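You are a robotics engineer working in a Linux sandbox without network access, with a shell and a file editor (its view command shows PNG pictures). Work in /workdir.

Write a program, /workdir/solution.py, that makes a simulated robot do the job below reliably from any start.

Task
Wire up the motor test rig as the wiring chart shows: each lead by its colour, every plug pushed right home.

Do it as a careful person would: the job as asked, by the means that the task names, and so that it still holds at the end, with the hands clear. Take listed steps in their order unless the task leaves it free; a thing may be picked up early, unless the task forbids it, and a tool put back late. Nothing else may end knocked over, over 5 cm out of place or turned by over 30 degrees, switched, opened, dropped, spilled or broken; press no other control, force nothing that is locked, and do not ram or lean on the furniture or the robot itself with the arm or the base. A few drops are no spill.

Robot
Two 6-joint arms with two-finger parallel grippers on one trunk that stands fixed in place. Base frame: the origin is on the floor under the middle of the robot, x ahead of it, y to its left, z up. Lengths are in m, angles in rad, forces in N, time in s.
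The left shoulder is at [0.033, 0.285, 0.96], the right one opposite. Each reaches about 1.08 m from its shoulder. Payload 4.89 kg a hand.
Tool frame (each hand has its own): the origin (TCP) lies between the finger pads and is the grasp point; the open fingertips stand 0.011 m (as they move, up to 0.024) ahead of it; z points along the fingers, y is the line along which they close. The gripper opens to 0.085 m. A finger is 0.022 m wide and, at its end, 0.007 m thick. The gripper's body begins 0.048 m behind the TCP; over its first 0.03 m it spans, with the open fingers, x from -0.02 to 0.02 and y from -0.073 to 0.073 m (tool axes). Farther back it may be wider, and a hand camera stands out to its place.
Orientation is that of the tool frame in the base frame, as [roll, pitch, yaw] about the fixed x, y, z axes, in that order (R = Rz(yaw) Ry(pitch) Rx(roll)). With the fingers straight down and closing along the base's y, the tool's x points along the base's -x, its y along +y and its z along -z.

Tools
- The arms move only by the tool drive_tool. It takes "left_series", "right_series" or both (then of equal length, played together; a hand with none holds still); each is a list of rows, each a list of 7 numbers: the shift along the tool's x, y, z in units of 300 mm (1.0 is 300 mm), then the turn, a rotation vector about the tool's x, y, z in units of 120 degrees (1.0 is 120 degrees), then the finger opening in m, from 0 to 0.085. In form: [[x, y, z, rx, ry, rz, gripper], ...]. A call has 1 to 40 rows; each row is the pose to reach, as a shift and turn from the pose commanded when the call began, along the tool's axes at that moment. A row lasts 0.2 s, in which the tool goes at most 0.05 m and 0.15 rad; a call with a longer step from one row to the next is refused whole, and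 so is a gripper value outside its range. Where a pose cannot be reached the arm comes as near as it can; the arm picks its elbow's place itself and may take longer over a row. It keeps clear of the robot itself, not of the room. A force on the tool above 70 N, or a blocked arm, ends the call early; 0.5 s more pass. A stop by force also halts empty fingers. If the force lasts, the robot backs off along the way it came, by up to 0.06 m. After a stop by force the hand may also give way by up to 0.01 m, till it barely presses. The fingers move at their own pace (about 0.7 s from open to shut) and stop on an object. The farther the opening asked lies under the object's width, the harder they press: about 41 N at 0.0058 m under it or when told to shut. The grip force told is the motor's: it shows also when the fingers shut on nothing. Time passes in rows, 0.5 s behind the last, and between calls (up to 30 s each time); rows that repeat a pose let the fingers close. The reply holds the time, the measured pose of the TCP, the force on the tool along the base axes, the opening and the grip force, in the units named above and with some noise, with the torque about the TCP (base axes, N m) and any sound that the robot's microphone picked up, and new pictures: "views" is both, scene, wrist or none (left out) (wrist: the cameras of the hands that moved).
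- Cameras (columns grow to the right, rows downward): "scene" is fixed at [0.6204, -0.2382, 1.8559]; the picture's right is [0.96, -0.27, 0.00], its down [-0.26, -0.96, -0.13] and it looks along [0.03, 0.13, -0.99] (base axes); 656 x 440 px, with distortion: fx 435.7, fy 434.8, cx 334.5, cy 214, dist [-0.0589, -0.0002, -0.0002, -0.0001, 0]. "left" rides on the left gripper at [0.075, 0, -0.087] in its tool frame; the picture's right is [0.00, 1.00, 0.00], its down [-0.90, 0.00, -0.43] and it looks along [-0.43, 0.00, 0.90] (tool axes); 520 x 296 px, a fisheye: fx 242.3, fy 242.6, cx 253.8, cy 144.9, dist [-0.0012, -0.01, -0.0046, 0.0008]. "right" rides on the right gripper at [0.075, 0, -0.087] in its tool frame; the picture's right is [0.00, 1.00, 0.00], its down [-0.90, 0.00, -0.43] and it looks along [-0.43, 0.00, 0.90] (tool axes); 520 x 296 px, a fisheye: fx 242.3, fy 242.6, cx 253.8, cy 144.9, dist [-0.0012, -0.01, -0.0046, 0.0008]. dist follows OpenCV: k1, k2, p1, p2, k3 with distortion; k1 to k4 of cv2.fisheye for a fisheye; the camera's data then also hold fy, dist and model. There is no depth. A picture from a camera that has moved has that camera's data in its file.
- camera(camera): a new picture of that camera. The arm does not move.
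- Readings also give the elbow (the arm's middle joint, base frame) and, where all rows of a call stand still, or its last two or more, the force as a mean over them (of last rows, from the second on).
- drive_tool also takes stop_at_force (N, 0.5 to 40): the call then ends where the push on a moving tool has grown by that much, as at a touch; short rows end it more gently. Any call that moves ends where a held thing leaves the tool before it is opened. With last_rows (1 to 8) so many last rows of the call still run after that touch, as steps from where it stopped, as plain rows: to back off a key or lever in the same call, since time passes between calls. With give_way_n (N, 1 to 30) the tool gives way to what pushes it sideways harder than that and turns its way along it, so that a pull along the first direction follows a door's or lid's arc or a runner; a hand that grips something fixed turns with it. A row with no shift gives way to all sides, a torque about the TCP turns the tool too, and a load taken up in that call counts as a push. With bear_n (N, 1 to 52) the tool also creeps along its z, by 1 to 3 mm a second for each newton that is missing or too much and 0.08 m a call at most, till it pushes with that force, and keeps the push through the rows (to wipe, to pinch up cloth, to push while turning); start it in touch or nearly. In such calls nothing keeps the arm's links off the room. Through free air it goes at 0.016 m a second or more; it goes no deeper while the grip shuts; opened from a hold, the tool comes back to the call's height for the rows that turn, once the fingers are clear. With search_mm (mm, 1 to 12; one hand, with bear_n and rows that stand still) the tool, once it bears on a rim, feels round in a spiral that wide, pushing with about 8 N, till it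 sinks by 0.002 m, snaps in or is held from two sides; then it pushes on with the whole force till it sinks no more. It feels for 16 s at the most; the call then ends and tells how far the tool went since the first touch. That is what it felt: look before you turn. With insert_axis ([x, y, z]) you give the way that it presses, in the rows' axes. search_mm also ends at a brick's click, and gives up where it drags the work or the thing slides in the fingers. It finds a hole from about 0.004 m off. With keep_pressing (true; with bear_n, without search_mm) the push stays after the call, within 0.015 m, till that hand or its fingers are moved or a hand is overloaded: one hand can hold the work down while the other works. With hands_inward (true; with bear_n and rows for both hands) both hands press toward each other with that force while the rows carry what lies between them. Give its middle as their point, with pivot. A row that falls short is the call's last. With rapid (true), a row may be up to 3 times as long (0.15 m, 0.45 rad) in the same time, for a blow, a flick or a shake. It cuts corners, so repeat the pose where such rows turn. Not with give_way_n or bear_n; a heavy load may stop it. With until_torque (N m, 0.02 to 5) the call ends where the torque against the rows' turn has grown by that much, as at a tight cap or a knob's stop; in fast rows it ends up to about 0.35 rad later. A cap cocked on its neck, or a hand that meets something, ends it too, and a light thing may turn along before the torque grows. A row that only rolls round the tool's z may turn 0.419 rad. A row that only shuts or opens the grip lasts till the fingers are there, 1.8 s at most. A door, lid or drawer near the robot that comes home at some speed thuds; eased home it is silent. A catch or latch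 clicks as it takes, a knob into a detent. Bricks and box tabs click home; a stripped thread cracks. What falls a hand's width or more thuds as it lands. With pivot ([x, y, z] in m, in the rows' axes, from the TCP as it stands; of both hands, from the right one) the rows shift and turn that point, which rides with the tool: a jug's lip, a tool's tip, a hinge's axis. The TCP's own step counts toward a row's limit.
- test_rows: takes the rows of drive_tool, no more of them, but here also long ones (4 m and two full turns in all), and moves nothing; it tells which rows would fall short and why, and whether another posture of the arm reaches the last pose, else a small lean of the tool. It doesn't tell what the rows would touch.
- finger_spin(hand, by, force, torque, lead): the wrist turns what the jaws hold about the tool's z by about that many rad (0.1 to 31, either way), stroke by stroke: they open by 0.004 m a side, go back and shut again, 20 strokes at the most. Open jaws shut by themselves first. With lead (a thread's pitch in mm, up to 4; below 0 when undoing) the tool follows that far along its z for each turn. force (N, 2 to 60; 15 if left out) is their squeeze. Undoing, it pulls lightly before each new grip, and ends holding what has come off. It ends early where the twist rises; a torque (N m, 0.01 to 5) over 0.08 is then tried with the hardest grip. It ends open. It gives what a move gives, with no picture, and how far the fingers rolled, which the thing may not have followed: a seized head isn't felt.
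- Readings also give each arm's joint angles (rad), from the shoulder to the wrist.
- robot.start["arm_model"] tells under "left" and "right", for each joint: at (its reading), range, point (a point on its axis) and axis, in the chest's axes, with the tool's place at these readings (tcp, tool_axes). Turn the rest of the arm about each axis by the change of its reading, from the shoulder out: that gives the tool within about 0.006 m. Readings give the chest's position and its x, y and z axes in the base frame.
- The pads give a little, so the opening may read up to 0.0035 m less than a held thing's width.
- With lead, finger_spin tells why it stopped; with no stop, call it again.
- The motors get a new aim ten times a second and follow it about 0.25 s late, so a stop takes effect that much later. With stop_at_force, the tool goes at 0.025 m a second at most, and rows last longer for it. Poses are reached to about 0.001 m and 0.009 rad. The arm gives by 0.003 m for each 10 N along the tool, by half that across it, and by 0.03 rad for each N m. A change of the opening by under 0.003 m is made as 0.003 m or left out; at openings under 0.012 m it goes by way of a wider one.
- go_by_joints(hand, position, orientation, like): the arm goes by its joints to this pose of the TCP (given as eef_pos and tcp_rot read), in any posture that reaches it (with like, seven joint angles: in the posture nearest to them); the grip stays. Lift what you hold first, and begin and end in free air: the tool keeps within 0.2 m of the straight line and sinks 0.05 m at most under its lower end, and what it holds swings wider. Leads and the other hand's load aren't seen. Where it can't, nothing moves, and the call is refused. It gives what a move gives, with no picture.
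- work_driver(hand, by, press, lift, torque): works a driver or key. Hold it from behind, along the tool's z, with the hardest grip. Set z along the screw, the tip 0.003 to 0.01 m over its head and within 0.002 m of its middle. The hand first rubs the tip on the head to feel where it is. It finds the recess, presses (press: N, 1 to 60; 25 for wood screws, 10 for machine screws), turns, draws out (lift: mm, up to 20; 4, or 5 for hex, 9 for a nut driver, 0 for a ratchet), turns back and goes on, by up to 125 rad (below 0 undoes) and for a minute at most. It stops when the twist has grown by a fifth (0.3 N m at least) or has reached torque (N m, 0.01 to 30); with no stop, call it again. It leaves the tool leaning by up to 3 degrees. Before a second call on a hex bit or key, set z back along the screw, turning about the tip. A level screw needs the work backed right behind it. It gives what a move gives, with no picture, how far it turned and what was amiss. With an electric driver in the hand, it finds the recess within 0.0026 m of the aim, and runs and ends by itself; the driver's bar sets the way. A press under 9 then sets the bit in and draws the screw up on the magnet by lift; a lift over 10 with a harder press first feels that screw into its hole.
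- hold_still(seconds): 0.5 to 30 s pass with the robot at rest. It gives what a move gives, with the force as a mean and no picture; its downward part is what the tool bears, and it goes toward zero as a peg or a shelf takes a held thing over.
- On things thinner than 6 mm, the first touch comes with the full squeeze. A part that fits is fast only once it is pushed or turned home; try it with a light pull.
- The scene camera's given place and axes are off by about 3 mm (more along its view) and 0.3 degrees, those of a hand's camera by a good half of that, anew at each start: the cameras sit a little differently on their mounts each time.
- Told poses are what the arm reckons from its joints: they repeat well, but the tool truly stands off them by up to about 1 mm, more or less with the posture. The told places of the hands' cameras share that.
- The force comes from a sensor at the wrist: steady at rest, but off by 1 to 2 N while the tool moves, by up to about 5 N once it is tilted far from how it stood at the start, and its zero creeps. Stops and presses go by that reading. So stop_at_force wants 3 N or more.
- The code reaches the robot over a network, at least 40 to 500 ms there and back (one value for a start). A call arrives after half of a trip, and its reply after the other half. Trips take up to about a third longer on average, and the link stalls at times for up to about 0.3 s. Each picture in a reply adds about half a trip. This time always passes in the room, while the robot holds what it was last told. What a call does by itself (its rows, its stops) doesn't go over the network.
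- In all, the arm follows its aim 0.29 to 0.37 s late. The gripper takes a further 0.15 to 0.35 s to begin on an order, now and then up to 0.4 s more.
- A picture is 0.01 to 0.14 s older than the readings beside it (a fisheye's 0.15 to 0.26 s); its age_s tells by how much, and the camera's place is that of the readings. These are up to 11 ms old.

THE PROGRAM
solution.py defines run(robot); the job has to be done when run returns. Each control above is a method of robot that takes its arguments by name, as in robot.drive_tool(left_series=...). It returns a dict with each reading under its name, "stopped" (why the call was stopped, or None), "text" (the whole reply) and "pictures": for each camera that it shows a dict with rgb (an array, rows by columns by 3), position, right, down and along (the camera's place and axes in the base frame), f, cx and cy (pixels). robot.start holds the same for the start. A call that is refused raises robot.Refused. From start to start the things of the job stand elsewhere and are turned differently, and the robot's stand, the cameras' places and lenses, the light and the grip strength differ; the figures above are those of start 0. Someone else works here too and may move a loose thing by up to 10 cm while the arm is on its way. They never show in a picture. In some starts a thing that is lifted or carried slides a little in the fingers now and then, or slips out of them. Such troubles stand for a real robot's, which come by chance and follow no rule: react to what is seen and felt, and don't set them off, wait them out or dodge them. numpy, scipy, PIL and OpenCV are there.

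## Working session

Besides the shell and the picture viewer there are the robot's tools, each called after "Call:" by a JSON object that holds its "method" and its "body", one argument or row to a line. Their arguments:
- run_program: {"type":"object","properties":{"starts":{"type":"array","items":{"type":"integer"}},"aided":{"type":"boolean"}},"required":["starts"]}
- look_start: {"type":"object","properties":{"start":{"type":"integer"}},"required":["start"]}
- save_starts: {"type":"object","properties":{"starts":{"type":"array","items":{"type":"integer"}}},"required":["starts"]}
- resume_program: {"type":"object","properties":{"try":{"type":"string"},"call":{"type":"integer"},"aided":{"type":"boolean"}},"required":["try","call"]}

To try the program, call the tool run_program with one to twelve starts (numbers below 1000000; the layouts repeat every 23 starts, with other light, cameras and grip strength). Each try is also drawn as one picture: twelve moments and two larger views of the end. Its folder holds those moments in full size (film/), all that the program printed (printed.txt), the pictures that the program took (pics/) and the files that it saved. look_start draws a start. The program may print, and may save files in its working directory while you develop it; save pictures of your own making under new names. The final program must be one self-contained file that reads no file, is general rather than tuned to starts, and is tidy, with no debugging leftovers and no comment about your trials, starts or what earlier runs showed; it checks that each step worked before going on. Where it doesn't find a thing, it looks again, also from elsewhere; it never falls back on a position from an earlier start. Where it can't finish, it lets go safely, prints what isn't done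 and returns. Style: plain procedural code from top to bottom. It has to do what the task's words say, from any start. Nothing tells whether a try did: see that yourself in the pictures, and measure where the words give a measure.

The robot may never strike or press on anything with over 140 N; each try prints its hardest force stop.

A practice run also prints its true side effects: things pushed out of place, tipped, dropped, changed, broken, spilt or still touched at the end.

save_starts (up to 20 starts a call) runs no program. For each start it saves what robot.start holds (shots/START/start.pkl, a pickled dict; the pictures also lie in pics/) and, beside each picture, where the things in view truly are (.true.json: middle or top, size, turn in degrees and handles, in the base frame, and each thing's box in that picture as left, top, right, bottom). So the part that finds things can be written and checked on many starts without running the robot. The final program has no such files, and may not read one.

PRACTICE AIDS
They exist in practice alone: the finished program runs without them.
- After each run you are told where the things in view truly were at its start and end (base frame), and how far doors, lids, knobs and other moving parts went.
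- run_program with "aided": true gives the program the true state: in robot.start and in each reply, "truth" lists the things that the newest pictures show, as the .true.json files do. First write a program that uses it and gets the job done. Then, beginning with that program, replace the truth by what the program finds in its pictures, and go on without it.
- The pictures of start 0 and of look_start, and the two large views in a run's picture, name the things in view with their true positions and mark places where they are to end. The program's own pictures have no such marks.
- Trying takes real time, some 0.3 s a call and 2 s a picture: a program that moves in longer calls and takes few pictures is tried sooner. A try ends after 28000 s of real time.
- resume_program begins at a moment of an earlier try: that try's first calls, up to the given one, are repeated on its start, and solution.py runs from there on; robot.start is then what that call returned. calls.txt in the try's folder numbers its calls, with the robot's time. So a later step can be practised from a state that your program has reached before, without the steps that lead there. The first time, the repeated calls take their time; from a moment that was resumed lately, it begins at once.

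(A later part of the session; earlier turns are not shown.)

```bash
cd /workdir && cat src/a_head.py src/b_arm.py
```

```text
"""Wire up the motor test rig as its wiring chart shows.

The hand cameras find the row of sockets, the chart and the plugs. One plug at
a time is taken from above by its flat sides, carried level to its socket and
pushed home; every step is checked by sight or by feel before the next.

A plug's pose is [x, y, z, yaw, pitch] of the middle of its body; the rig's is
[x, y, z, yaw] of its leftmost socket; a tool's is (position, rotation matrix).
"""
from collections import Counter
from functools import lru_cache
from itertools import permutations, product
from types import SimpleNamespace

import cv2
import numpy as np
from scipy.optimize import least_squares
from scipy.signal import find_peaks
from scipy.spatial.transform import Rotation

HANDS = ('left', 'right')
SIDE = {'left': 1, 'right': -1}
UP = np.array([0.0, 0.0, 1.0])

# The rig's make: its sockets from left to right.
RING_COLOURS = ['red', 'red', 'red', 'black', 'green', 'red', 'black', 'red', 'black', 'green']
RING_PLACES = np.array([0, 0.056, 0.147, 0.203, 0.259, 0.350, 0.406, 0.491, 0.545, 0.599])
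SOCKET_HEIGHT = 0.0518

# The bench, measured from the rig (along, back, up). A cabinet stands at its left end and a wall at its right.
BENCH_DEPTH, BENCH_SPAN = 0.285, (-0.21, 0.81)
CABINET_CORNER, WALL = (-0.215, 0.105, 0.135), 0.855
WRIST_ROOM = 0.08

# The leads' make. Hues are (log red/green, log green/blue) against the bench top.
COLOURS = ['red', 'yellow', 'black', 'green', 'blue']
HUES = {'red': (1.0, -0.05), 'green': (-0.85, 0.4), 'blue': (-0.54, -0.72), 'yellow': (0.06, 1.05)}
HALF_LENGTH, HALF_WIDTH, PIN, CORD_LENGTH = 0.017, 0.007, 0.018, 0.44

# How much red, green and blue light the chart's inks take from the paper, in the order of COLOURS.
INKS = np.array([(0.25, 0.67, 0.7), (0.16, 0.28, 0.95), (0.56, 0.58, 0.59), (0.68, 0.37, 0.63), (0.76, 0.61, 0.22)])


def box(*spans):
    return np.array(list(product(*spans)), float)


def cone(*rings):
    return np.array([[x, r * np.cos(a), r * np.sin(a)] for x, r in rings for a in np.arange(8) * np.pi / 4])


# A plug's parts as the corners of convex solids, x along its pin.
BODY = np.array([corner + 0.0033 * np.sign(corner) * out / np.linalg.norm(out)
                 for corner in box((-0.0147, 0.014), (-0.0038, 0.0038), (-0.0038, 0.0038))
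                 for out in box((0, 1), (0, 1), (0, 1))[1:]])
SLEEVE = cone((-0.017, 0.0054), (-0.031, 0.003))
NOSE = cone((0.019, 0.0035), (0.037, 0.0035))
TAIL = cone((-0.032, 0.005), (-0.046, 0.011))

WIDE, AJAR = 0.085, 0.026

# Points all over the gripper, ajar, in its tool frame: fingers and links, body, camera, connector.
GRIPPER = np.concatenate([
    *(box(np.linspace(-1, 1, 5) * np.interp(z, [-0.013, -0.01], [0.019, 0.011]),
          np.linspace(-1, 1, 13) * np.interp(z, [-0.047, -0.013, -0.01, 0.011, 0.023],
                                             [0.073, 0.046, 0.028, 0.028, 0.021]), [z])
      for z in np.arange(0.0234, -0.1, -0.006)),
    box(np.linspace(-0.04, 0.04, 7), np.linspace(-0.045, 0.045, 7), np.arange(-0.078, -0.18, -0.01)),
    box(np.linspace(0.05, 0.095, 4), np.linspace(-0.025, 0.025, 5), (-0.107, -0.087, -0.07)),
    box((-0.07, -0.055), (-0.02, 0, 0.02), (-0.135, -0.115, -0.095))])

PLUG_LEANS, CORD_LEANS = (0.25, 0.45, 0.1, 0.6), (0.0, 0.25, -0.25, 0.45, -0.45, 0.6, -0.6)
NO_CORDS = np.zeros((0, 3))
LINK, ROOM_CELL = 0.005, 0.003
ROUNDS = 60


# ---------------------------------------------------------------- geometry

def heading(yaw):
    """The level directions ahead and to the left of this yaw."""
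    return np.array([np.cos(yaw), np.sin(yaw), 0.0]), np.array([-np.sin(yaw), np.cos(yaw), 0.0])


def wrap(angle):
    return (angle + np.pi) % (2 * np.pi) - np.pi


def axes_of(yaw, pitch=0.0):
    """Columns: ahead (raised by pitch), left, up."""
    ahead, left = heading(yaw)
    c, s = np.cos(pitch), np.sin(pitch)
    return np.array([c * ahead + s * UP, left, c * UP - s * ahead]).T


def tool_axes(yaw, lean):
    """Fingers down and leaning ahead, the camera behind them."""
    return axes_of(yaw, lean) * [-1, 1, -1]


def tip_reach(width):
    """How far the fingertips stand ahead of the TCP at this opening."""
    return 0.011 + 0.013 * np.sqrt(max(0.0, 1 - (width / WIDE) ** 2))


def sockets_of(rig):
    return rig[:3] - np.outer(RING_PLACES, heading(rig[3])[1])


def before_rig(rig, along, back, up):
    """The point so far along the row of sockets, back from it and above the bench."""
    ahead, left = heading(rig[3])
    along, back, up = (np.asarray(v)[..., None] for v in (along, back, up))
    return rig[:3] - along * left - back * ahead + (up - SOCKET_HEIGHT) * UP


def from_rig(rig, points):
    """The reverse: along, back and up of these points."""
    ahead, left = heading(rig[3])
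    return (rig[:3] - points) @ left, (rig[:3] - points) @ ahead, points[..., 2] - rig[2] + SOCKET_HEIGHT


def in_socket(rig, index, depth=PIN):
    """The pose of a plug whose pin is so deep in this socket."""
    return np.r_[before_rig(rig, RING_PLACES[index], HALF_LENGTH + PIN - depth, SOCKET_HEIGHT), rig[3], 0]


def project(pic, points):
    """Base frame points to pixels of a hand camera."""
    q = (points - pic['position']) @ pic['axes'].T
    k = pic['dist']
    rho = np.hypot(q[..., 0], q[..., 1]) + 1e-12
    t = np.minimum(np.arctan2(rho, q[..., 2]), 1.6)
    t2 = t * t
    s = t * (1 + t2 * (k[0] + t2 * (k[1] + t2 * (k[2] + t2 * k[3])))) / rho
    return np.stack([pic['f'] * q[..., 0] * s + pic['cx'], pic['fy'] * q[..., 1] * s + pic['cy']], -1)


def rays(pic, pixels):
    """Pixels of a hand camera to directions in the base frame."""
    x, y = (pixels[..., 0] - pic['cx']) / pic['f'], (pixels[..., 1] - pic['cy']) / pic['fy']
    k = pic['dist']
    t = r = np.hypot(x, y) + 1e-12
    for _ in range(8):
        t2 = t * t
        t = np.minimum(r / (1 + t2 * (k[0] + t2 * (k[1] + t2 * (k[2] + t2 * k[3])))), 1.6)
    return np.stack([x / r * np.sin(t), y / r * np.sin(t), np.cos(t)], -1) @ pic['axes']


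def sample(pic, image, points):
    """The image's values at a grid of points; zero outside the picture."""
    uv = project(pic, points).astype(np.float32)
    return cv2.remap(image, uv[..., 0], uv[..., 1], cv2.INTER_LINEAR)


# ---------------------------------------------------------------- the arms

def tool_pose(w, hand):
    return np.array(w.now[hand + '_eef_pos']), Rotation.from_euler('xyz', w.now[hand + '_tcp_rot']).as_matrix()


def opening(w, hand):
    return w.now[hand + '_gripper_width']


def force(w, hand):
    mean = w.now.get(hand + '_mean force')
    return np.array(w.now[hand + '_contact_force'] if mean is None or w.now['stopped'] else mean)


def arm_pose(w, hand, joints):
    """The tool's pose, the Jacobian and the wrist's place at these joint angles."""
    model = w.robot.start['arm_model'][hand]
    R, t = np.array(w.now['chest axes']).T, np.array(w.now['chest position'])
    points, axes = [], []
    turns = Rotation.from_rotvec(np.array(model['axis']) * (joints - model['at'])[:, None]).as_matrix()
    for point, axis, turn in zip(np.array(model['point']), model['axis'], turns):
        points.append(R @ point + t)
        axes.append(R @ axis)
        t, R = t + R @ (point - turn @ point), R @ turn
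    tcp = R @ model['tcp'] + t
    return tcp, R @ np.array(model['tool_axes']).T, np.r_[np.cross(axes, tcp - points).T, np.array(axes).T], points[4]


def near_furniture(w, points, margin=0.0):
    """Which of these points lie within this margin of the cabinet or the wall."""
    along, back, up = from_rig(w.rig, points)
    end, front, top = CABINET_CORNER
    return (along < end + margin) & (back > front - margin) & (up < top + margin) | (along > WALL - margin)


def ease(w, hand, pose):
    """How far the elbow is bent at this pose; 0 where it is out of reach or the wrist would meet the furniture."""
    model = w.robot.start['arm_model'][hand]
    joints = np.array(model['at'])
    low, high = np.array(model['range']).T
    for _ in range(50):
        p, R, J, wrist = arm_pose(w, hand, joints)
        error = np.r_[pose[0] - p, Rotation.from_matrix(pose[1] @ R.T).as_rotvec()]
        if np.abs(error).max() < 1e-3:
            return joints[3] * (abs(joints[6]) < high[6] - 0.15 and not near_furniture(w, wrist, WRIST_ROOM))
        change = J.T @ np.linalg.solve(J @ J.T + 1e-4 * np.eye(6), error)
        joints = np.clip(joints + change * min(1, 0.3 / np.abs(change).max()), low, high)
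    return 0.0


def can_reach(w, hand, *poses):
    return all(ease(w, hand, pose) > 0.4 for pose in poses)


def yaw_and_lean(R):
    return np.arctan2(-R[0, 1], R[1, 1]), np.arctan2(-R[2, 0], -R[2, 2])


def between(start, poses, step):
    """Poses a row apart. The yaw never passes through 'backwards', where the wrist's range ends."""
    out = []
    for end in poses:
        a, b = np.array(yaw_and_lean(start[1])), np.array(yaw_and_lean(end[1]))
        turn = 0.135 * min(1, step / 0.02)
        n = max(1, int(np.ceil(max(np.linalg.norm(end[0] - start[0]) / step, np.linalg.norm(b - a) / turn))))
        out += [(start[0] + (end[0] - start[0]) * t, tool_axes(*(a + (b - a) * t))) for t in np.arange(1, n) / n]
        out.append(end)
        start = end
    return out


def row_for(w, hand, pose):
    p, R = w.aim[hand]
    shift, turn = R.T @ (pose[0] - p), Rotation.from_matrix(R.T @ pose[1]).as_rotvec()
    return np.r_[shift / 0.3, turn / np.radians(120), w.grip[hand]].tolist()


def drive(w, paths, grips=None, step=0.04, hold=2, **options):
    """Lead each hand through its poses. Tells whether nothing stopped it."""
    w.grip.update(grips or {})
    series = {hand: between(w.aim[hand], poses, step) for hand, poses in paths.items()}
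    length = max(map(len, series.values())) + hold
    for first in range(0, length, 40):
        last = min(first + 40, length)
        parts = {hand: [poses[min(i, len(poses) - 1)] for i in range(first, last)] for hand, poses in series.items()}
        rows = {hand + '_series': [row_for(w, hand, pose) for pose in part] for hand, part in parts.items()}
        try:
            w.now = w.robot.drive_tool(**rows, **options)
        except w.robot.Refused:
            return False
        w.sounds |= {sound for sound in ('snap', 'pop') if sound in str(w.now.get('heard'))}
        for hand, part in parts.items():
            w.aim[hand] = tool_pose(w, hand) if w.now['stopped'] else part[-1]
        if w.now['stopped']:
            return False
    return True


def move(w, hand, *poses, grip=None, **options):
    return drive(w, {hand: poses}, None if grip is None else {hand: grip}, **options)


def shifted(pose, shift):
    return pose[0] + shift, pose[1]


def set_grip(w, hand, width):
    return move(w, hand, w.aim[hand], grip=width)


def settle(w, hand, pose):
    """After a stop the commanded pose is known only roughly: correct it by where the hand came to rest."""
    for _ in range(2):
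        p, R = tool_pose(w, hand)
        if np.linalg.norm(p - pose[0]) < 0.0009 and Rotation.from_matrix(R.T @ pose[1]).magnitude() < 0.012:
            break
        w.aim[hand] = p, R
        move(w, hand, pose)
```

```bash
cd /workdir && cat src/c_see.py src/d_plug.py
```

```text
# ---------------------------------------------------------------- pictures

def look(w, hand):
    """A new picture of this hand's camera, its mount corrected, in colours relative to the bench top."""
    pic = dict(w.robot.camera(camera=hand)['pictures'][hand])
    u, _, vt = np.linalg.svd([pic['right'], pic['down'], pic['along']])
    pic['axes'] = u @ vt
    pic['tool'], pic['width'] = tool_pose(w, hand), opening(w, hand)
    pic['position'] = pic['position'] + pic['tool'][1] @ w.mount[hand]
    rgb = pic['rgb'].astype(np.float32) + 4
    rows, columns = rgb.shape[:2]
    pic['log'] = np.log(rgb / np.median(rgb[:int(0.57 * rows), columns // 6:-columns // 6].reshape(-1, 3), axis=0))
    pic['clear'] = past_the_fingers(pic)
    return pic


def past_the_fingers(pic):
    """The pixels that show the room, not the gripper or the lens's rim."""
    mask = np.zeros(pic['rgb'].shape[:2], np.uint8)
    cv2.circle(mask, (int(pic['cx']), int(pic['cy'])), int(0.98 * pic['f']), 1, -1)
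    tcp, R = pic['tool']
    gap, tip = pic['width'] / 2, tip_reach(pic['width']) - 0.001
    finger = [(0, 0), (0.008, 0), (0.015, -0.012), (0.015, -0.04), (0, -0.04)]
    link = [(0.003, -0.038), (0.033, -0.035), (0.06, -0.07), (0.003, -0.07)]
    for side in (-1, 1):
        for outline, half in ((finger, 0.011), (link, 0.016)):
            corners = np.array([(x, side * (gap + y), tip + z) for x in (-half, half) for y, z in outline])
            cv2.fillConvexPoly(mask, cv2.convexHull(project(pic, tcp + corners @ R.T).round().astype(np.int32)), 0)
    mask[-12:] = 0
    return cv2.erode(mask, np.ones((3, 3), np.uint8)) > 0


def mount_error(pics):
    """How far the camera stands off its told place, from the outline of its own open fingers."""
    pic = pics[-1]
    tcp, R = pic['tool']
    grey = np.median([p['rgb'].mean(axis=2) for p in pics], axis=0).astype(np.float32)
    edges = []
    for side in (-1, 1):
        y = side * (pic['width'] / 2 + 0.0003)
        for a, b, out in (((0.0096, y + side * 0.002, 0.01), (0.0096, y + side * 0.0055, 0.01), (0, 0, 1)),
                          ((0.006, y, 0.01), (-0.008, y, 0.01), (0, 0, 1)),
                          ((-0.0118, y, 0.006), (-0.0118, y, -0.016), (-1, 0, 0))):
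            edges += [(p, np.subtract(b, a), out) for p in np.linspace(a, b, 6)]
    points, alongs, outs = np.array(edges).transpose(1, 0, 2)

    def pixels(p, mm):
        return project(pic, tcp + (p - mm / 1000) @ R.T)

    mm = np.zeros(3)
    for reach in (10, 4, 3):
        uv = pixels(points, mm)
        t = pixels(points + 0.05 * alongs, mm) - uv
        n = np.c_[-t[:, 1], t[:, 0]] / np.linalg.norm(t, axis=1)[:, None]
        n *= np.sign(np.sum(n * (pixels(points + 0.001 * outs, mm) - uv), axis=1))[:, None]
        s = np.arange(-reach, reach + 0.01, 0.25)
        q = (uv[:, None] + s[None, :, None] * n[:, None]).astype(np.float32)
        profiles = cv2.remap(grey, q[..., 0], q[..., 1], cv2.INTER_CUBIC)
        slope = np.gradient(cv2.GaussianBlur(profiles, (0, 1), 2), axis=1)
        weight = np.clip(slope - 0.6 * slope.max(axis=1, keepdims=True), 0, None) + 1e-9
        seen = uv + n * (weight @ s / weight.sum(axis=1))[:, None]
        mm = least_squares(lambda x: np.r_[np.sum((pixels(points, x) - seen) * n, axis=1), 0.15 * x],
                           mm, loss='cauchy', f_scale=0.5).x
    return mm / 1000


def hues_of(pic, blur):
    logs = cv2.GaussianBlur(pic['log'], (0, 0), blur)
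    return logs[..., 0] - logs[..., 1], logs[..., 1] - logs[..., 2], logs.max(axis=2)


def closed(image, size):
    return cv2.morphologyEx(image, cv2.MORPH_CLOSE, cv2.getStructuringElement(cv2.MORPH_ELLIPSE, (size, size)))


def shares(pic):
    """For each lead, how much each pixel looks like it, from 0 to 1. 'jet' is a black that no shadow reaches."""
    if 'shares' not in pic:
        rg, gb, light = hues_of(pic, 0.6)
        out = {}
        for colour, hue in HUES.items():
            size = np.hypot(*hue)
            along, across = (rg * hue[0] + gb * hue[1]) / size, np.abs(rg * hue[1] - gb * hue[0]) / size
            out[colour] = (np.clip(along / (0.85 * size), 0, 1)
                           * np.clip(1.6 - across / (0.07 + 0.3 * np.abs(along)), 0, 1))
        out['black'] = (np.clip((0.8 - np.exp(light - closed(light, 37))) / 0.36, 0, 1)
                        * np.clip((0.42 - np.hypot(rg + 0.05, gb + 0.17)) / 0.15, 0, 1))
        darkest = cv2.GaussianBlur(pic['log'], (0, 0), 0.6).min(axis=2)
        out['jet'] = np.clip(np.maximum(0.8 - np.exp(light - closed(darkest, 13)),
                                        0.7 - np.exp(light - closed(darkest, 25))) / 0.3, 0, 1)
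        pic['shares'] = {colour: share.astype(np.float32) for colour, share in out.items()}
    return pic['shares']


# ---------------------------------------------------------------- the rig

def ring_blobs(pic):
    rg, gb, _ = hues_of(pic, 0.8)
    out = {}
    for colour, mask in (('red', rg > 0.4), ('green', (rg < -0.3) & (gb > 0.05))):
        _, _, stats, middles = cv2.connectedComponentsWithStats((mask & pic['clear']).astype(np.uint8))
        out[colour] = middles[(stats[:, 4] >= 8) & (stats[:, 4] <= 900)]
    return out


def guess_rig(pics):
    """Take each two red spots for each two red sockets, and keep the pose that explains most spots."""
    blobs = [ring_blobs(pic) for pic in pics]
    reds = [place for place, colour in zip(RING_PLACES, RING_COLOURS) if colour == 'red']
    best, best_score = None, 6
    for pic, spots in zip(pics, blobs):
        downs = [d / -d[2] for d in rays(pic, spots['red']) if d[2] < -0.1]
        for d1, d2 in [(d1, d2) for d1 in downs for d2 in downs if d1[1] > d2[1]]:
            yaw = np.arctan2(d2[0] - d1[0], d1[1] - d2[1])
            for a, b in [(a, b) for a in reds for b in reds if a < b and abs(yaw) < 0.7]:
                drop = (b - a) / np.linalg.norm(d1 - d2)
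                rig = np.r_[pic['position'] + drop * d1 + a * heading(yaw)[1], yaw]
                score = sum(max(0, 1 - (np.linalg.norm(found[colour] - uv, axis=1).min() / 5) ** 2)
                            for other, found in zip(pics, blobs)
                            for uv, colour in zip(project(other, sockets_of(rig)), RING_COLOURS)
                            if len(found.get(colour, ())))
                if score > best_score:
                    best, best_score = rig, score
    return best


def find_ring(pic, near, yaw):
    """The pixel of the middle of the socket ring near this point, or None."""
    cell, n, k = 0.0005, 36, 24
    g = np.arange(-n, n + 1) * cell
    left = heading(yaw)[1]
    grid = near + g[None, :, None] * left + g[:, None, None] * UP
    if sample(pic, pic['clear'].astype(np.float32), grid).min() < 0.5:
        return None
    patch = sample(pic, np.exp(pic['log']), grid)
    r = np.hypot(g[None], g[:, None])
    face = np.median(patch[(r > 0.012) & (r < 0.016)], axis=0)
    ink = np.median(patch[(r > 0.003) & (r < 0.007)], axis=0) - face
    share = np.clip((patch - face) @ ink / max(ink @ ink, 0.01), -0.2, 1.2).astype(np.float32)
    r = r[n - k:n + k + 1, n - k:n + k + 1]
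    rim = np.where((r > 0.006) & (r < 0.012), np.clip((0.009 - r) / 0.001, -1, 1), 0)
    rim = np.where(rim > 0, rim / rim[rim > 0].sum(), rim / -rim[rim < 0].sum()).astype(np.float32)
    score = cv2.matchTemplate(share, rim, cv2.TM_CCORR)
    j, i = np.unravel_index(np.argmax(score), score.shape)
    if score[j, i] < 0.4 or min(i, j) == 0 or max(i, j) == len(score) - 1:
        return None
    across, up = [at - (n - k) + 0.5 * (a - c) / min(a - 2 * b + c, -1e-9)
                  for at, (a, b, c) in ((i, score[j, i - 1:i + 2]), (j, score[j - 1:j + 2, i]))]
    return project(pic, near + cell * (across * left + up * UP))


def fit_rig(pics, rig):
    """The rig's pose that best explains the rings in these pictures, or None."""
    ahead, left = heading(rig[3])
    for _ in range(2):
        seen = [(pic, i, find_ring(pic, socket, rig[3])) for pic in pics for i, socket in enumerate(sockets_of(rig))
                if abs((socket - pic['position']) @ left) < 1.1 * (socket - pic['position']) @ ahead]
        seen = [s for s in seen if s[2] is not None]
        if len({i for _, i, _ in seen}) < 4:
            return None
        fit = least_squares(lambda x: np.concatenate([project(pic, sockets_of(x)[i]) - uv for pic, i, uv in seen]),
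                            rig, loss='soft_l1', f_scale=0.5)
        rig = fit.x
    return rig if np.median(np.abs(fit.fun)) < 1 else None


def wire_rows(pic, rig):
    """How many lines across the chart meet its wires in each order, counting those that meet all ten."""
    votes = Counter()
    along, rise = np.meshgrid(np.arange(-0.1, 0.7, 0.001), np.arange(-0.12, 0.14, 0.001))
    for slant in np.arange(-0.08, 0.081, 0.02):
        height = rise + slant * (along - 0.3)
        grid = before_rig(rig, along, -0.28 - 0.55 * height, 0.135 + 0.83 * height)
        sheet = cv2.GaussianBlur(sample(pic, np.exp(pic['log']), grid), (0, 0), 1)
        ink = 1 - sheet / (cv2.morphologyEx(sheet, cv2.MORPH_CLOSE, np.ones((1, 17))) + 1e-6)
        for row in ink * sample(pic, pic['clear'].astype(np.float32), grid)[..., None]:
            peaks = find_peaks(row.max(axis=1), height=0.25, distance=8)[0]
            wires = [COLOURS[k] for k in np.argmax(row[peaks] @ INKS.T, axis=1)]
            if sorted(wires) == sorted(2 * COLOURS):
                votes[tuple(wires)] += 1
    return votes


# ---------------------------------------------------------------- the plugs

def placed(plug, part):
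    return plug[:3] + part @ axes_of(*plug[3:]).T


def outside_by(pic, corners, pixels):
    """How many pixels these lie outside the outline of a convex solid."""
    uv = cv2.convexHull(project(pic, corners).astype(np.float32))[:, 0].astype(float)
    t = np.roll(uv, -1, axis=0) - uv
    n = np.c_[t[:, 1], -t[:, 0]] / (np.linalg.norm(t, axis=1)[:, None] + 1e-9)
    return (n @ pixels.T - np.sum(n * uv, axis=1)[:, None]).max(axis=0)


def off_plug(pic, plug, pixels):
    return np.minimum(outside_by(pic, placed(plug, BODY), pixels), outside_by(pic, placed(plug, SLEEVE), pixels))


def plug_pixels(pic, colour, plug, margin):
    """The pixels round a plug, their share of its colour, and their weight (low where another lead covers them)."""
    rows, columns = pic['clear'].shape
    scale = pic['f'] / np.linalg.norm(plug[:3] - pic['position'])
    u, v = project(pic, plug[:3])
    r = 1.3 * scale * (0.035 + margin)
    us, vs = np.meshgrid(np.arange(max(0, int(u - r)), min(columns, int(u + r))),
                         np.arange(max(0, int(v - r)), min(rows, int(v + r))))
    pixels = np.c_[us.ravel(), vs.ravel()][pic['clear'][vs.ravel(), us.ravel()]]
    off = off_plug(pic, plug, pixels)
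    ends = np.minimum(outside_by(pic, placed(plug, NOSE), pixels), outside_by(pic, placed(plug, TAIL), pixels))
    pixels = pixels[(off < margin * scale + 1.5) & ((ends > 0.5) | (off < 0) | (margin > 0.01))]
    at = pixels[:, 1], pixels[:, 0]
    other = np.max([shares(pic)[c][at] for c in HUES if c != colour], axis=0)
    return pixels, shares(pic)[colour][at], np.clip(1.3 - 2 * other, 0.15, 1)


def fit_plug(pics, colour, guess, spread):
    """The plug's pose whose outline fits these pictures, and the overlap in each.

    spread: how far it may lie from the guess, along its own axes and in yaw and pitch.
    """
    unit = np.diag([0.001, 0.001, 0.001, 0.03, 0.03])
    prior = 0.7 * np.diag(unit) / spread
    unit[:3, :3] *= 0
    unit[:3, :3] += 0.001 * axes_of(guess[3]).T
    x = np.zeros(5)
    for margin, soft in ((0.007, 1.2), (0.005, 0.65)):
        views = [(pic, *plug_pixels(pic, colour, guess + x @ unit, margin)) for pic in pics]

        def drawn(x, pic, pixels):
            return 0.5 - 0.5 * np.tanh(off_plug(pic, guess + x @ unit, pixels) / (2 * soft))

        def misfit(x):
            return np.concatenate([(drawn(x, pic, pixels) - share) * weight
                                   for pic, pixels, share, weight in views] + [prior * x])

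        def slopes(x):
            here = misfit(x)
            return np.array([(misfit(x + 0.05 * e) - here) / 0.05 for e in np.eye(5)]).T

        x = x + least_squares(lambda d: misfit(x + d), np.zeros(5), lambda d: slopes(x + d),
                              max_nfev=12, ftol=1e-3, x_scale=3.0).x
    overlaps = [np.minimum(drawn(x, pic, pixels), share) @ weight
                / max(np.maximum(drawn(x, pic, pixels), share) @ weight, 50)
                for pic, pixels, share, weight in views]
    return guess + x @ unit, min(overlaps)


def hide(pic, rig, plugged):
    """A copy of the picture in which the rig and the plugs in these sockets count as unseen."""
    mask = pic['clear'].astype(np.uint8)
    solids = [before_rig(rig, *box((along, along + 0.033), (-0.1, 0.002), (0.012, 0.08)).T)
              for along in -0.03 + 0.033 * np.arange(20)]
    solids += [placed(in_socket(rig, i), box((-0.033, 0.02), (-0.0095, 0.0095), (-0.0095, 0.0095))) for i in plugged]
    for corners in solids:
        cv2.fillConvexPoly(mask, cv2.convexHull(project(pic, corners).round().astype(np.int32)), 0)
    return dict(pic, shares=shares(pic), clear=mask > 0)


def plug_at(pic, colour, place):
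    """The lying plug that best explains the blot at this place, and its overlap."""
    pixels, share, weight = plug_pixels(pic, colour, np.r_[place, 0, 0], 0.025)
    trials = [np.r_[place + shift * heading(yaw)[0], yaw, 0]
              for yaw in np.arange(-12, 12) * np.pi / 12 for shift in (-0.004, 0.002, 0.008)]
    trials.sort(key=lambda t: -(share - 0.5) * weight @ (off_plug(pic, t, pixels) < 0))
    other_way = next(t for t in trials if np.cos(t[3] - trials[0][3]) < 0)
    fits = [fit_plug([pic], colour, t, [0.02, 0.02, 0.0003, 1, 0.01]) for t in (trials[0], other_way)]
    return max(fits, key=lambda fit: fit[1])


def bench_grid(rig, cell, up):
    return before_rig(rig, *np.meshgrid(np.arange(*BENCH_SPAN, cell), np.arange(-0.1, BENCH_DEPTH, cell)), up)


def find_plugs(pic, colour, rig):
    """The loose plugs of this colour in a picture, as (pose, overlap)."""
    cell = 0.002
    grid = bench_grid(rig, cell, HALF_WIDTH)
    own = sample(pic, shares(pic)[colour] * pic['clear'], grid) > 0.5
    covered = sample(pic, lead_share(pic), grid) > 0.4
    seen = own | covered & (cv2.morphologyEx(own.astype(np.uint8), cv2.MORPH_CLOSE, np.ones((5, 5))) > 0)
    sight = pic['position'] - grid
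    seen &= np.linalg.norm(sight, axis=2) < 1.8 * sight[..., 2]
    depth = cell * cv2.GaussianBlur(cv2.distanceTransform(seen.astype(np.uint8), cv2.DIST_L2, 5), (0, 0), 2.5)
    peaks = (depth > 0.003) & (depth < 0.014) & (depth >= cv2.dilate(depth, np.ones((11, 11))))
    fits = [plug_at(pic, colour, place) for place in grid[peaks][np.argsort(-depth[peaks])][:5]]
    return [(plug, overlap) for plug, overlap in fits if overlap > 0.6]


def loose_plugs(pics, colour, rig):
    """The loose plugs of this colour in these pictures, the plainest first."""
    plugs = []
    for plug, _ in sorted((f for pic in pics for f in find_plugs(pic, colour, rig)), key=lambda f: -f[1]):
        if all(np.linalg.norm(plug[:3] - p[:3]) > 0.014 for p in plugs):
            plugs.append(np.r_[plug[:3], wrap(plug[3]), 0])
    return plugs


def gap_at(pic, colour, rig, index):
    """How far the plug in this socket stands out from home; None if there is none."""
    pic = hide(pic, rig, [])
    fits = [fit_plug([pic], colour, in_socket(rig, index, PIN - gap), [0.01, 0.0007, 0.0001, 0.04, 0.005])
            for gap in (0.0, 0.008)]
    plug, overlap = max(fits, key=lambda fit: fit[1])
    gap = from_rig(rig, plug[:3])[1] - HALF_LENGTH
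    return gap if overlap > 0.6 and abs(gap) < PIN else None


# ---------------------------------------------------------------- what is in the way

def lead_share(pic, but=None, black='black'):
    """How much each pixel looks like any lead but this one."""
    others = [shares(pic)[black if colour == 'black' else colour] for colour in COLOURS if colour != but]
    return np.max(others, axis=0) - 0.3 * shares(pic).get(but, 0)


def sees(pic, points):
    return sample(pic, pic['clear'].astype(np.float32), points) > 0.9


def as_seen(pics, images, points):
    """The values at a grid of points in the image of the nearest camera that sees them; 0 where none does."""
    far = [np.linalg.norm(points - pic['position'], axis=-1) + 10 * ~sees(pic, points) for pic in pics]
    values = [sample(pic, image, points) * sees(pic, points) for pic, image in zip(pics, images)]
    return np.choose(np.argmin(far, axis=0), values)


def in_all(pics, images, points):
    """Which points show in the image of the nearest camera that sees them, and about there in the others' too."""
    about = [(sample(pic, cv2.dilate(image, np.ones((3, 3))), points) > 0.25) | ~sees(pic, points)
             for pic, image in zip(pics, images)]
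    return (as_seen(pics, images, points) > 0.35) & np.all(about, axis=0)


def cord_share(pic, colour):
    return (shares(pic)[colour] + shares(pic)['jet' if colour == 'black' else colour]) / 2


def trace_cord(pics, colour, plug):
    """Points a link apart along the cord from this plug's tail: the smoothest line on its colour, or under others."""
    own = [np.minimum(1.5 * cord_share(pic, colour), 1) for pic in pics]
    evidence = [np.maximum(image, np.minimum(0.6 * lead_share(pic, colour, 'jet'), 0.4)) for pic, image in zip(pics, own)]
    turns = np.linspace(-0.5, 0.5, 9)
    paths, yaws, scores = placed(plug, np.array([[[-0.031, 0, -0.004]]])), plug[3:4] + np.pi, np.zeros(1)
    for _ in range(50):
        yaws = yaws[:, None] + turns
        points = paths[:, -1:] + LINK * np.stack([np.cos(yaws), np.sin(yaws), 0 * yaws], axis=-1)
        scores = scores[:, None] + as_seen(pics, evidence, points) - 2 * turns ** 2
        points, yaws, scores = points.reshape(-1, 3), yaws.ravel(), scores.ravel()
        order = np.argsort(-scores)
        states = np.c_[points / 0.0015, yaws / 0.2][order].round()
        keep = order[np.sort(np.unique(states, axis=0, return_index=True)[1])[:150]]
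        paths = np.concatenate([paths[keep // len(turns)], points[keep, None]], axis=1)
        yaws, scores = yaws[keep], scores[keep]
    return paths[0, :np.argmax(np.cumsum(as_seen(pics, own, paths[:1])[0] - 0.3)) + 1]


def cord_ends(w, pics, colour):
    """Poses for a plug at the places where this lead's cord thickens or goes out of sight."""
    grid = bench_grid(w.rig, 0.002, 0.003)
    own = in_all(pics, [cord_share(pic, colour) for pic in pics], grid)
    thick = cv2.GaussianBlur(own.astype(np.float32), (0, 0), 2) > 0.7
    points = grid[own & (cv2.dilate(thick.astype(np.uint8), np.ones((7, 7))) == 0)]
    near = np.linalg.norm(points[:, None] - points, axis=2) < 0.04
    outward = (points - near @ points / near.sum(axis=1)[:, None]) * (near.sum(axis=1) > 8)[:, None]
    ends = []
    for k in np.argsort(-np.linalg.norm(outward, axis=1)):
        yaw = np.arctan2(outward[k, 1], outward[k, 0])
        end = np.r_[points[k] + 0.03 * heading(yaw)[0] + 0.004 * UP, yaw, 0]
        if np.linalg.norm(outward[k]) > 0.013 and all(np.linalg.norm(end[:3] - other[:3]) > 0.02 for other in ends):
            ends.append(end)
    return ends


def room_map(w, pics, colour, moving=None):
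    """How far each place on the bench lies from all leads, save this one's stretch that is to move (or all of it)."""
    grid = bench_grid(w.rig, ROOM_CELL, 0.003)
    stays = moving is not None and np.linalg.norm(grid[..., None, :2] - moving[:, :2], axis=-1).min(axis=-1) > 0.014
    taken = np.zeros(grid.shape[:2], bool)
    for pic in pics:
        taken |= as_seen([pic], [lead_share(pic, colour, 'jet')], grid) > 0.25
        taken |= (as_seen([pic], [cord_share(pic, colour)], grid) > 0.35) & stays
    return ROOM_CELL * cv2.distanceTransform((~taken).astype(np.uint8), cv2.DIST_L2, 5)


def room_at(w, room, points):
    along, back, _ = from_rig(w.rig, points)
    row, column = (back + 0.1) / ROOM_CELL, (along - BENCH_SPAN[0]) / ROOM_CELL
    return room[tuple(np.clip(np.round(v).astype(int), 0, n - 1) for v, n in zip((row, column), room.shape))]


def cords_near(pics, colour, plug):
    """The points that other cords take up round a plug: along it, across it, and above the bench.

    The first picture is the one taken from straight behind the plug.
    """
    points = box(np.arange(-0.05, 0.0601, 0.0025), np.arange(-0.0225, 0.0226, 0.0025), np.arange(0.002, 0.05, 0.004))
    grid = placed(plug, points - HALF_WIDTH * UP).reshape(19, -1, 3)
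    taken = in_all(pics, [lead_share(pic, black='jet') for pic in pics], grid).ravel()
    foreign = in_all(pics[:1], [lead_share(pics[0], colour, 'jet')], grid).ravel()
    foreign &= outside_by(pics[0], placed(plug, NOSE), project(pics[0], grid.reshape(-1, 3))) > 1.5
    return points[taken & ((np.abs(points[:, 1]) > 0.011) | foreign & (points[:, 0] < 0.018))]


def has_room(w, pose):
    """Whether the gripper, ajar, can come straight down to this pose past the rig, its plugs and the furniture."""
    points = pose[0] + GRIPPER @ pose[1].T
    along, back, up = from_rig(w.rig, points)
    rig = (along > -0.06) & (along < RING_PLACES[-1] + 0.05) & (
        (back < 0.017) & (up < 0.017) | (back < 0.004) & (up < 0.084) | (back < -0.02) & (up < 0.13))
    plugs = [(np.abs(along - RING_PLACES[i]) < 0.011) & (back < 0.052) & (up < SOCKET_HEIGHT + 0.011) for i in w.plugged]
    return not np.any([rig, *plugs, near_furniture(w, points)])
```

```bash
cd /workdir && cat src/e_plan.py src/z_dev.py
```

```text
# ---------------------------------------------------------------- the order of work

def cord_between(one, other):
    """Roughly how a lead lies between two plugs."""
    t = np.linspace(0, 1, 60)[:, None]
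    a, b = (placed(plug, np.array([[0.017, 0, 0], [-0.031, 0, 0], [-1.031, 0, 0]])) for plug in (one, other))
    apart = b[1] - a[1]
    splay = apart / np.linalg.norm(apart) * max(0.0, 0.5 - 2 * np.linalg.norm(apart))
    for size in np.arange(0.02, 0.32, 0.01):
        curve = ((1 - t) ** 3 * a[1] + 3 * t * (1 - t) ** 2 * (a[1] + size * (a[2] - a[1] - splay))
                 + 3 * t * t * (1 - t) * (b[1] + size * (b[2] - b[1] + splay)) + t ** 3 * b[1])
        if np.linalg.norm(np.diff(curve, axis=0), axis=1).sum() > CORD_LENGTH:
            break
    return np.r_[np.linspace(a[0], a[1], 6), curve, np.linspace(b[1], b[0], 6)]


def pair_up(w, loose):
    """A loose plug for each open socket, so that no lead's ends cross."""
    plugs = {}
    for colour, found in loose.items():
        sockets = [i for i in open_sockets(w) if w.wiring[i] == colour]
        found = sorted(found[:len(sockets)], key=lambda plug: from_rig(w.rig, plug[:3])[0])
        if len(found) == 1:
            sockets.sort(key=lambda i: abs(RING_PLACES[i] - from_rig(w.rig, found[0][:3])[0]))
        plugs.update(zip(sockets, found))
    return plugs


def next_socket(w, plugs):
    """The socket to fill first, in the order that lays the fewest cords over plugs still to be taken.

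    A socket that has given trouble makes way for the others.
    """
    mate = {i: j for i, j in permutations(range(len(w.wiring)), 2) if w.wiring[i] == w.wiring[j]}

    def end(i, done):
        return plugs[i] if i in plugs and not done else in_socket(w.rig, i)

    @lru_cache(None)
    def covers(i, done, mate_done, j):
        cord = cord_between(end(i, done), end(mate[i], mate_done))
        return np.exp(-(np.linalg.norm((cord - plugs[j][:3])[:, :2], axis=1).min() / 0.03) ** 2)

    def cost(j, left):
        passes = mate[j] in left and (from_rig(w.rig, plugs[mate[j]][:3])[0] - RING_PLACES[j]) * (mate[j] - j) < 0.03
        return 0.3 * passes + sum(covers(i, i not in left, mate[i] not in left, j) for i in mate
                                  if i < mate[i] and j not in (i, mate[i]) and not {i, mate[i]} <= left)

    @lru_cache(None)
    def best(left):
        return min((cost(j, left) + best(left - {j}) for j in left), default=0)

    every = frozenset(plugs)
    return min(every, key=lambda j: cost(j, every) + best(every - {j}) + 0.4 * (w.tries[j] // 3))


def open_sockets(w):
    return [i for i in range(len(w.wiring)) if i not in w.plugged]


import pickle, time, traceback
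ROUNDS = 30
_look, _run, _drive = look, run, drive
DEV = SimpleNamespace(n=0, truth=[], log=None, t=time.time())
np.set_printoptions(suppress=True, linewidth=250)


def note(*a):
    if DEV.log is None: DEV.log = open('log.txt', 'w')
    print(*a, file=DEV.log, flush=True)


class Tap:
    def __init__(self, robot):
        self.r, self.start, self.Refused, self.calls = robot, robot.start, robot.Refused, 0
    def __getattr__(self, name):
        def call(**kw):
            out = getattr(self.r, name)(**kw)
            self.calls += 1
            if name == 'camera': DEV.truth = out.get('truth') or []
            extra = [l for l in out['text'].split('\n') if any(k in l for k in ('sound', 'heard', 'click', 'thud', 'short', 'microphone'))]
            if extra: note('      TEXT', extra, repr(out.get('heard')))
            return out
        return call


def drive(w, paths, grips=None, **kw):
    want = {h: p[-1] for h, p in paths.items()}
    ok = _drive(w, paths, grips, **kw)
    text = f"      c{w.robot.calls} t{w.now['clock']:.1f}"
    for h in paths:
        p, R = tool_pose(w, h)
        text += f" {h[0]} {p.round(3)} e{((p - want[h][0]) * 1000).round(1)} r{(Rotation.from_matrix(R @ want[h][1].T).as_rotvec() * 1000).round(0)} F{force(w, h).round(0)} w{opening(w, h):.4f}"
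    note(text, '' if ok else w.now['stopped'][:90])
    return ok


def true_plugs(colour=None):
    out = []
    for t in DEV.truth:
        if t['name'].endswith('plug') and (colour is None or t['name'].startswith(colour)):
            yaw = np.radians(t.get('yaw', 0) + 90); pitch = np.radians(90 - t.get('tilt', 90))
            out.append(np.r_[t['centre'] - 0.009 * axes_of(yaw, pitch)[:, 0], yaw, pitch])
    return out


def look(w, hand):
    pic = _look(w, hand)
    DEV.n += 1
    pickle.dump(dict({k: v for k, v in pic.items() if k not in ('log', 'clear')}, truth=DEV.truth, hand=hand, clock=w.now['clock'],
                     rig=w.rig, rigs=w.rigs, plugged=set(w.plugged), held=w.held, call=w.robot.calls), open(f'p{DEV.n:03d}.pkl', 'wb'))
    return pic


def report(w, tag, hand, colour, plug, overlap):
    text = f"  p{DEV.n:03d} {tag} {hand[0]} {colour} {np.round(plug, 3)} ov {overlap:.2f}"
    T = true_plugs(colour)
    if T:
        t = min(T, key=lambda t: np.linalg.norm(t[:3] - plug[:3]))
        err = lambda p: np.r_[axes_of(t[3]).T @ (p[:3] - t[:3]) * 1000, np.degrees(wrap(p[3:] - t[3:]))].round(1)
        text += f' err {err(plug)}'
        if tag == 'front': text += f' held-err {err(held_plug(w, hand))}'
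    note(text)


def run(robot):
    try:
        _run(Tap(robot))
    except Exception:
        note(traceback.format_exc()); print(traceback.format_exc()[-600:])
    note('real time', round(time.time() - DEV.t))
```

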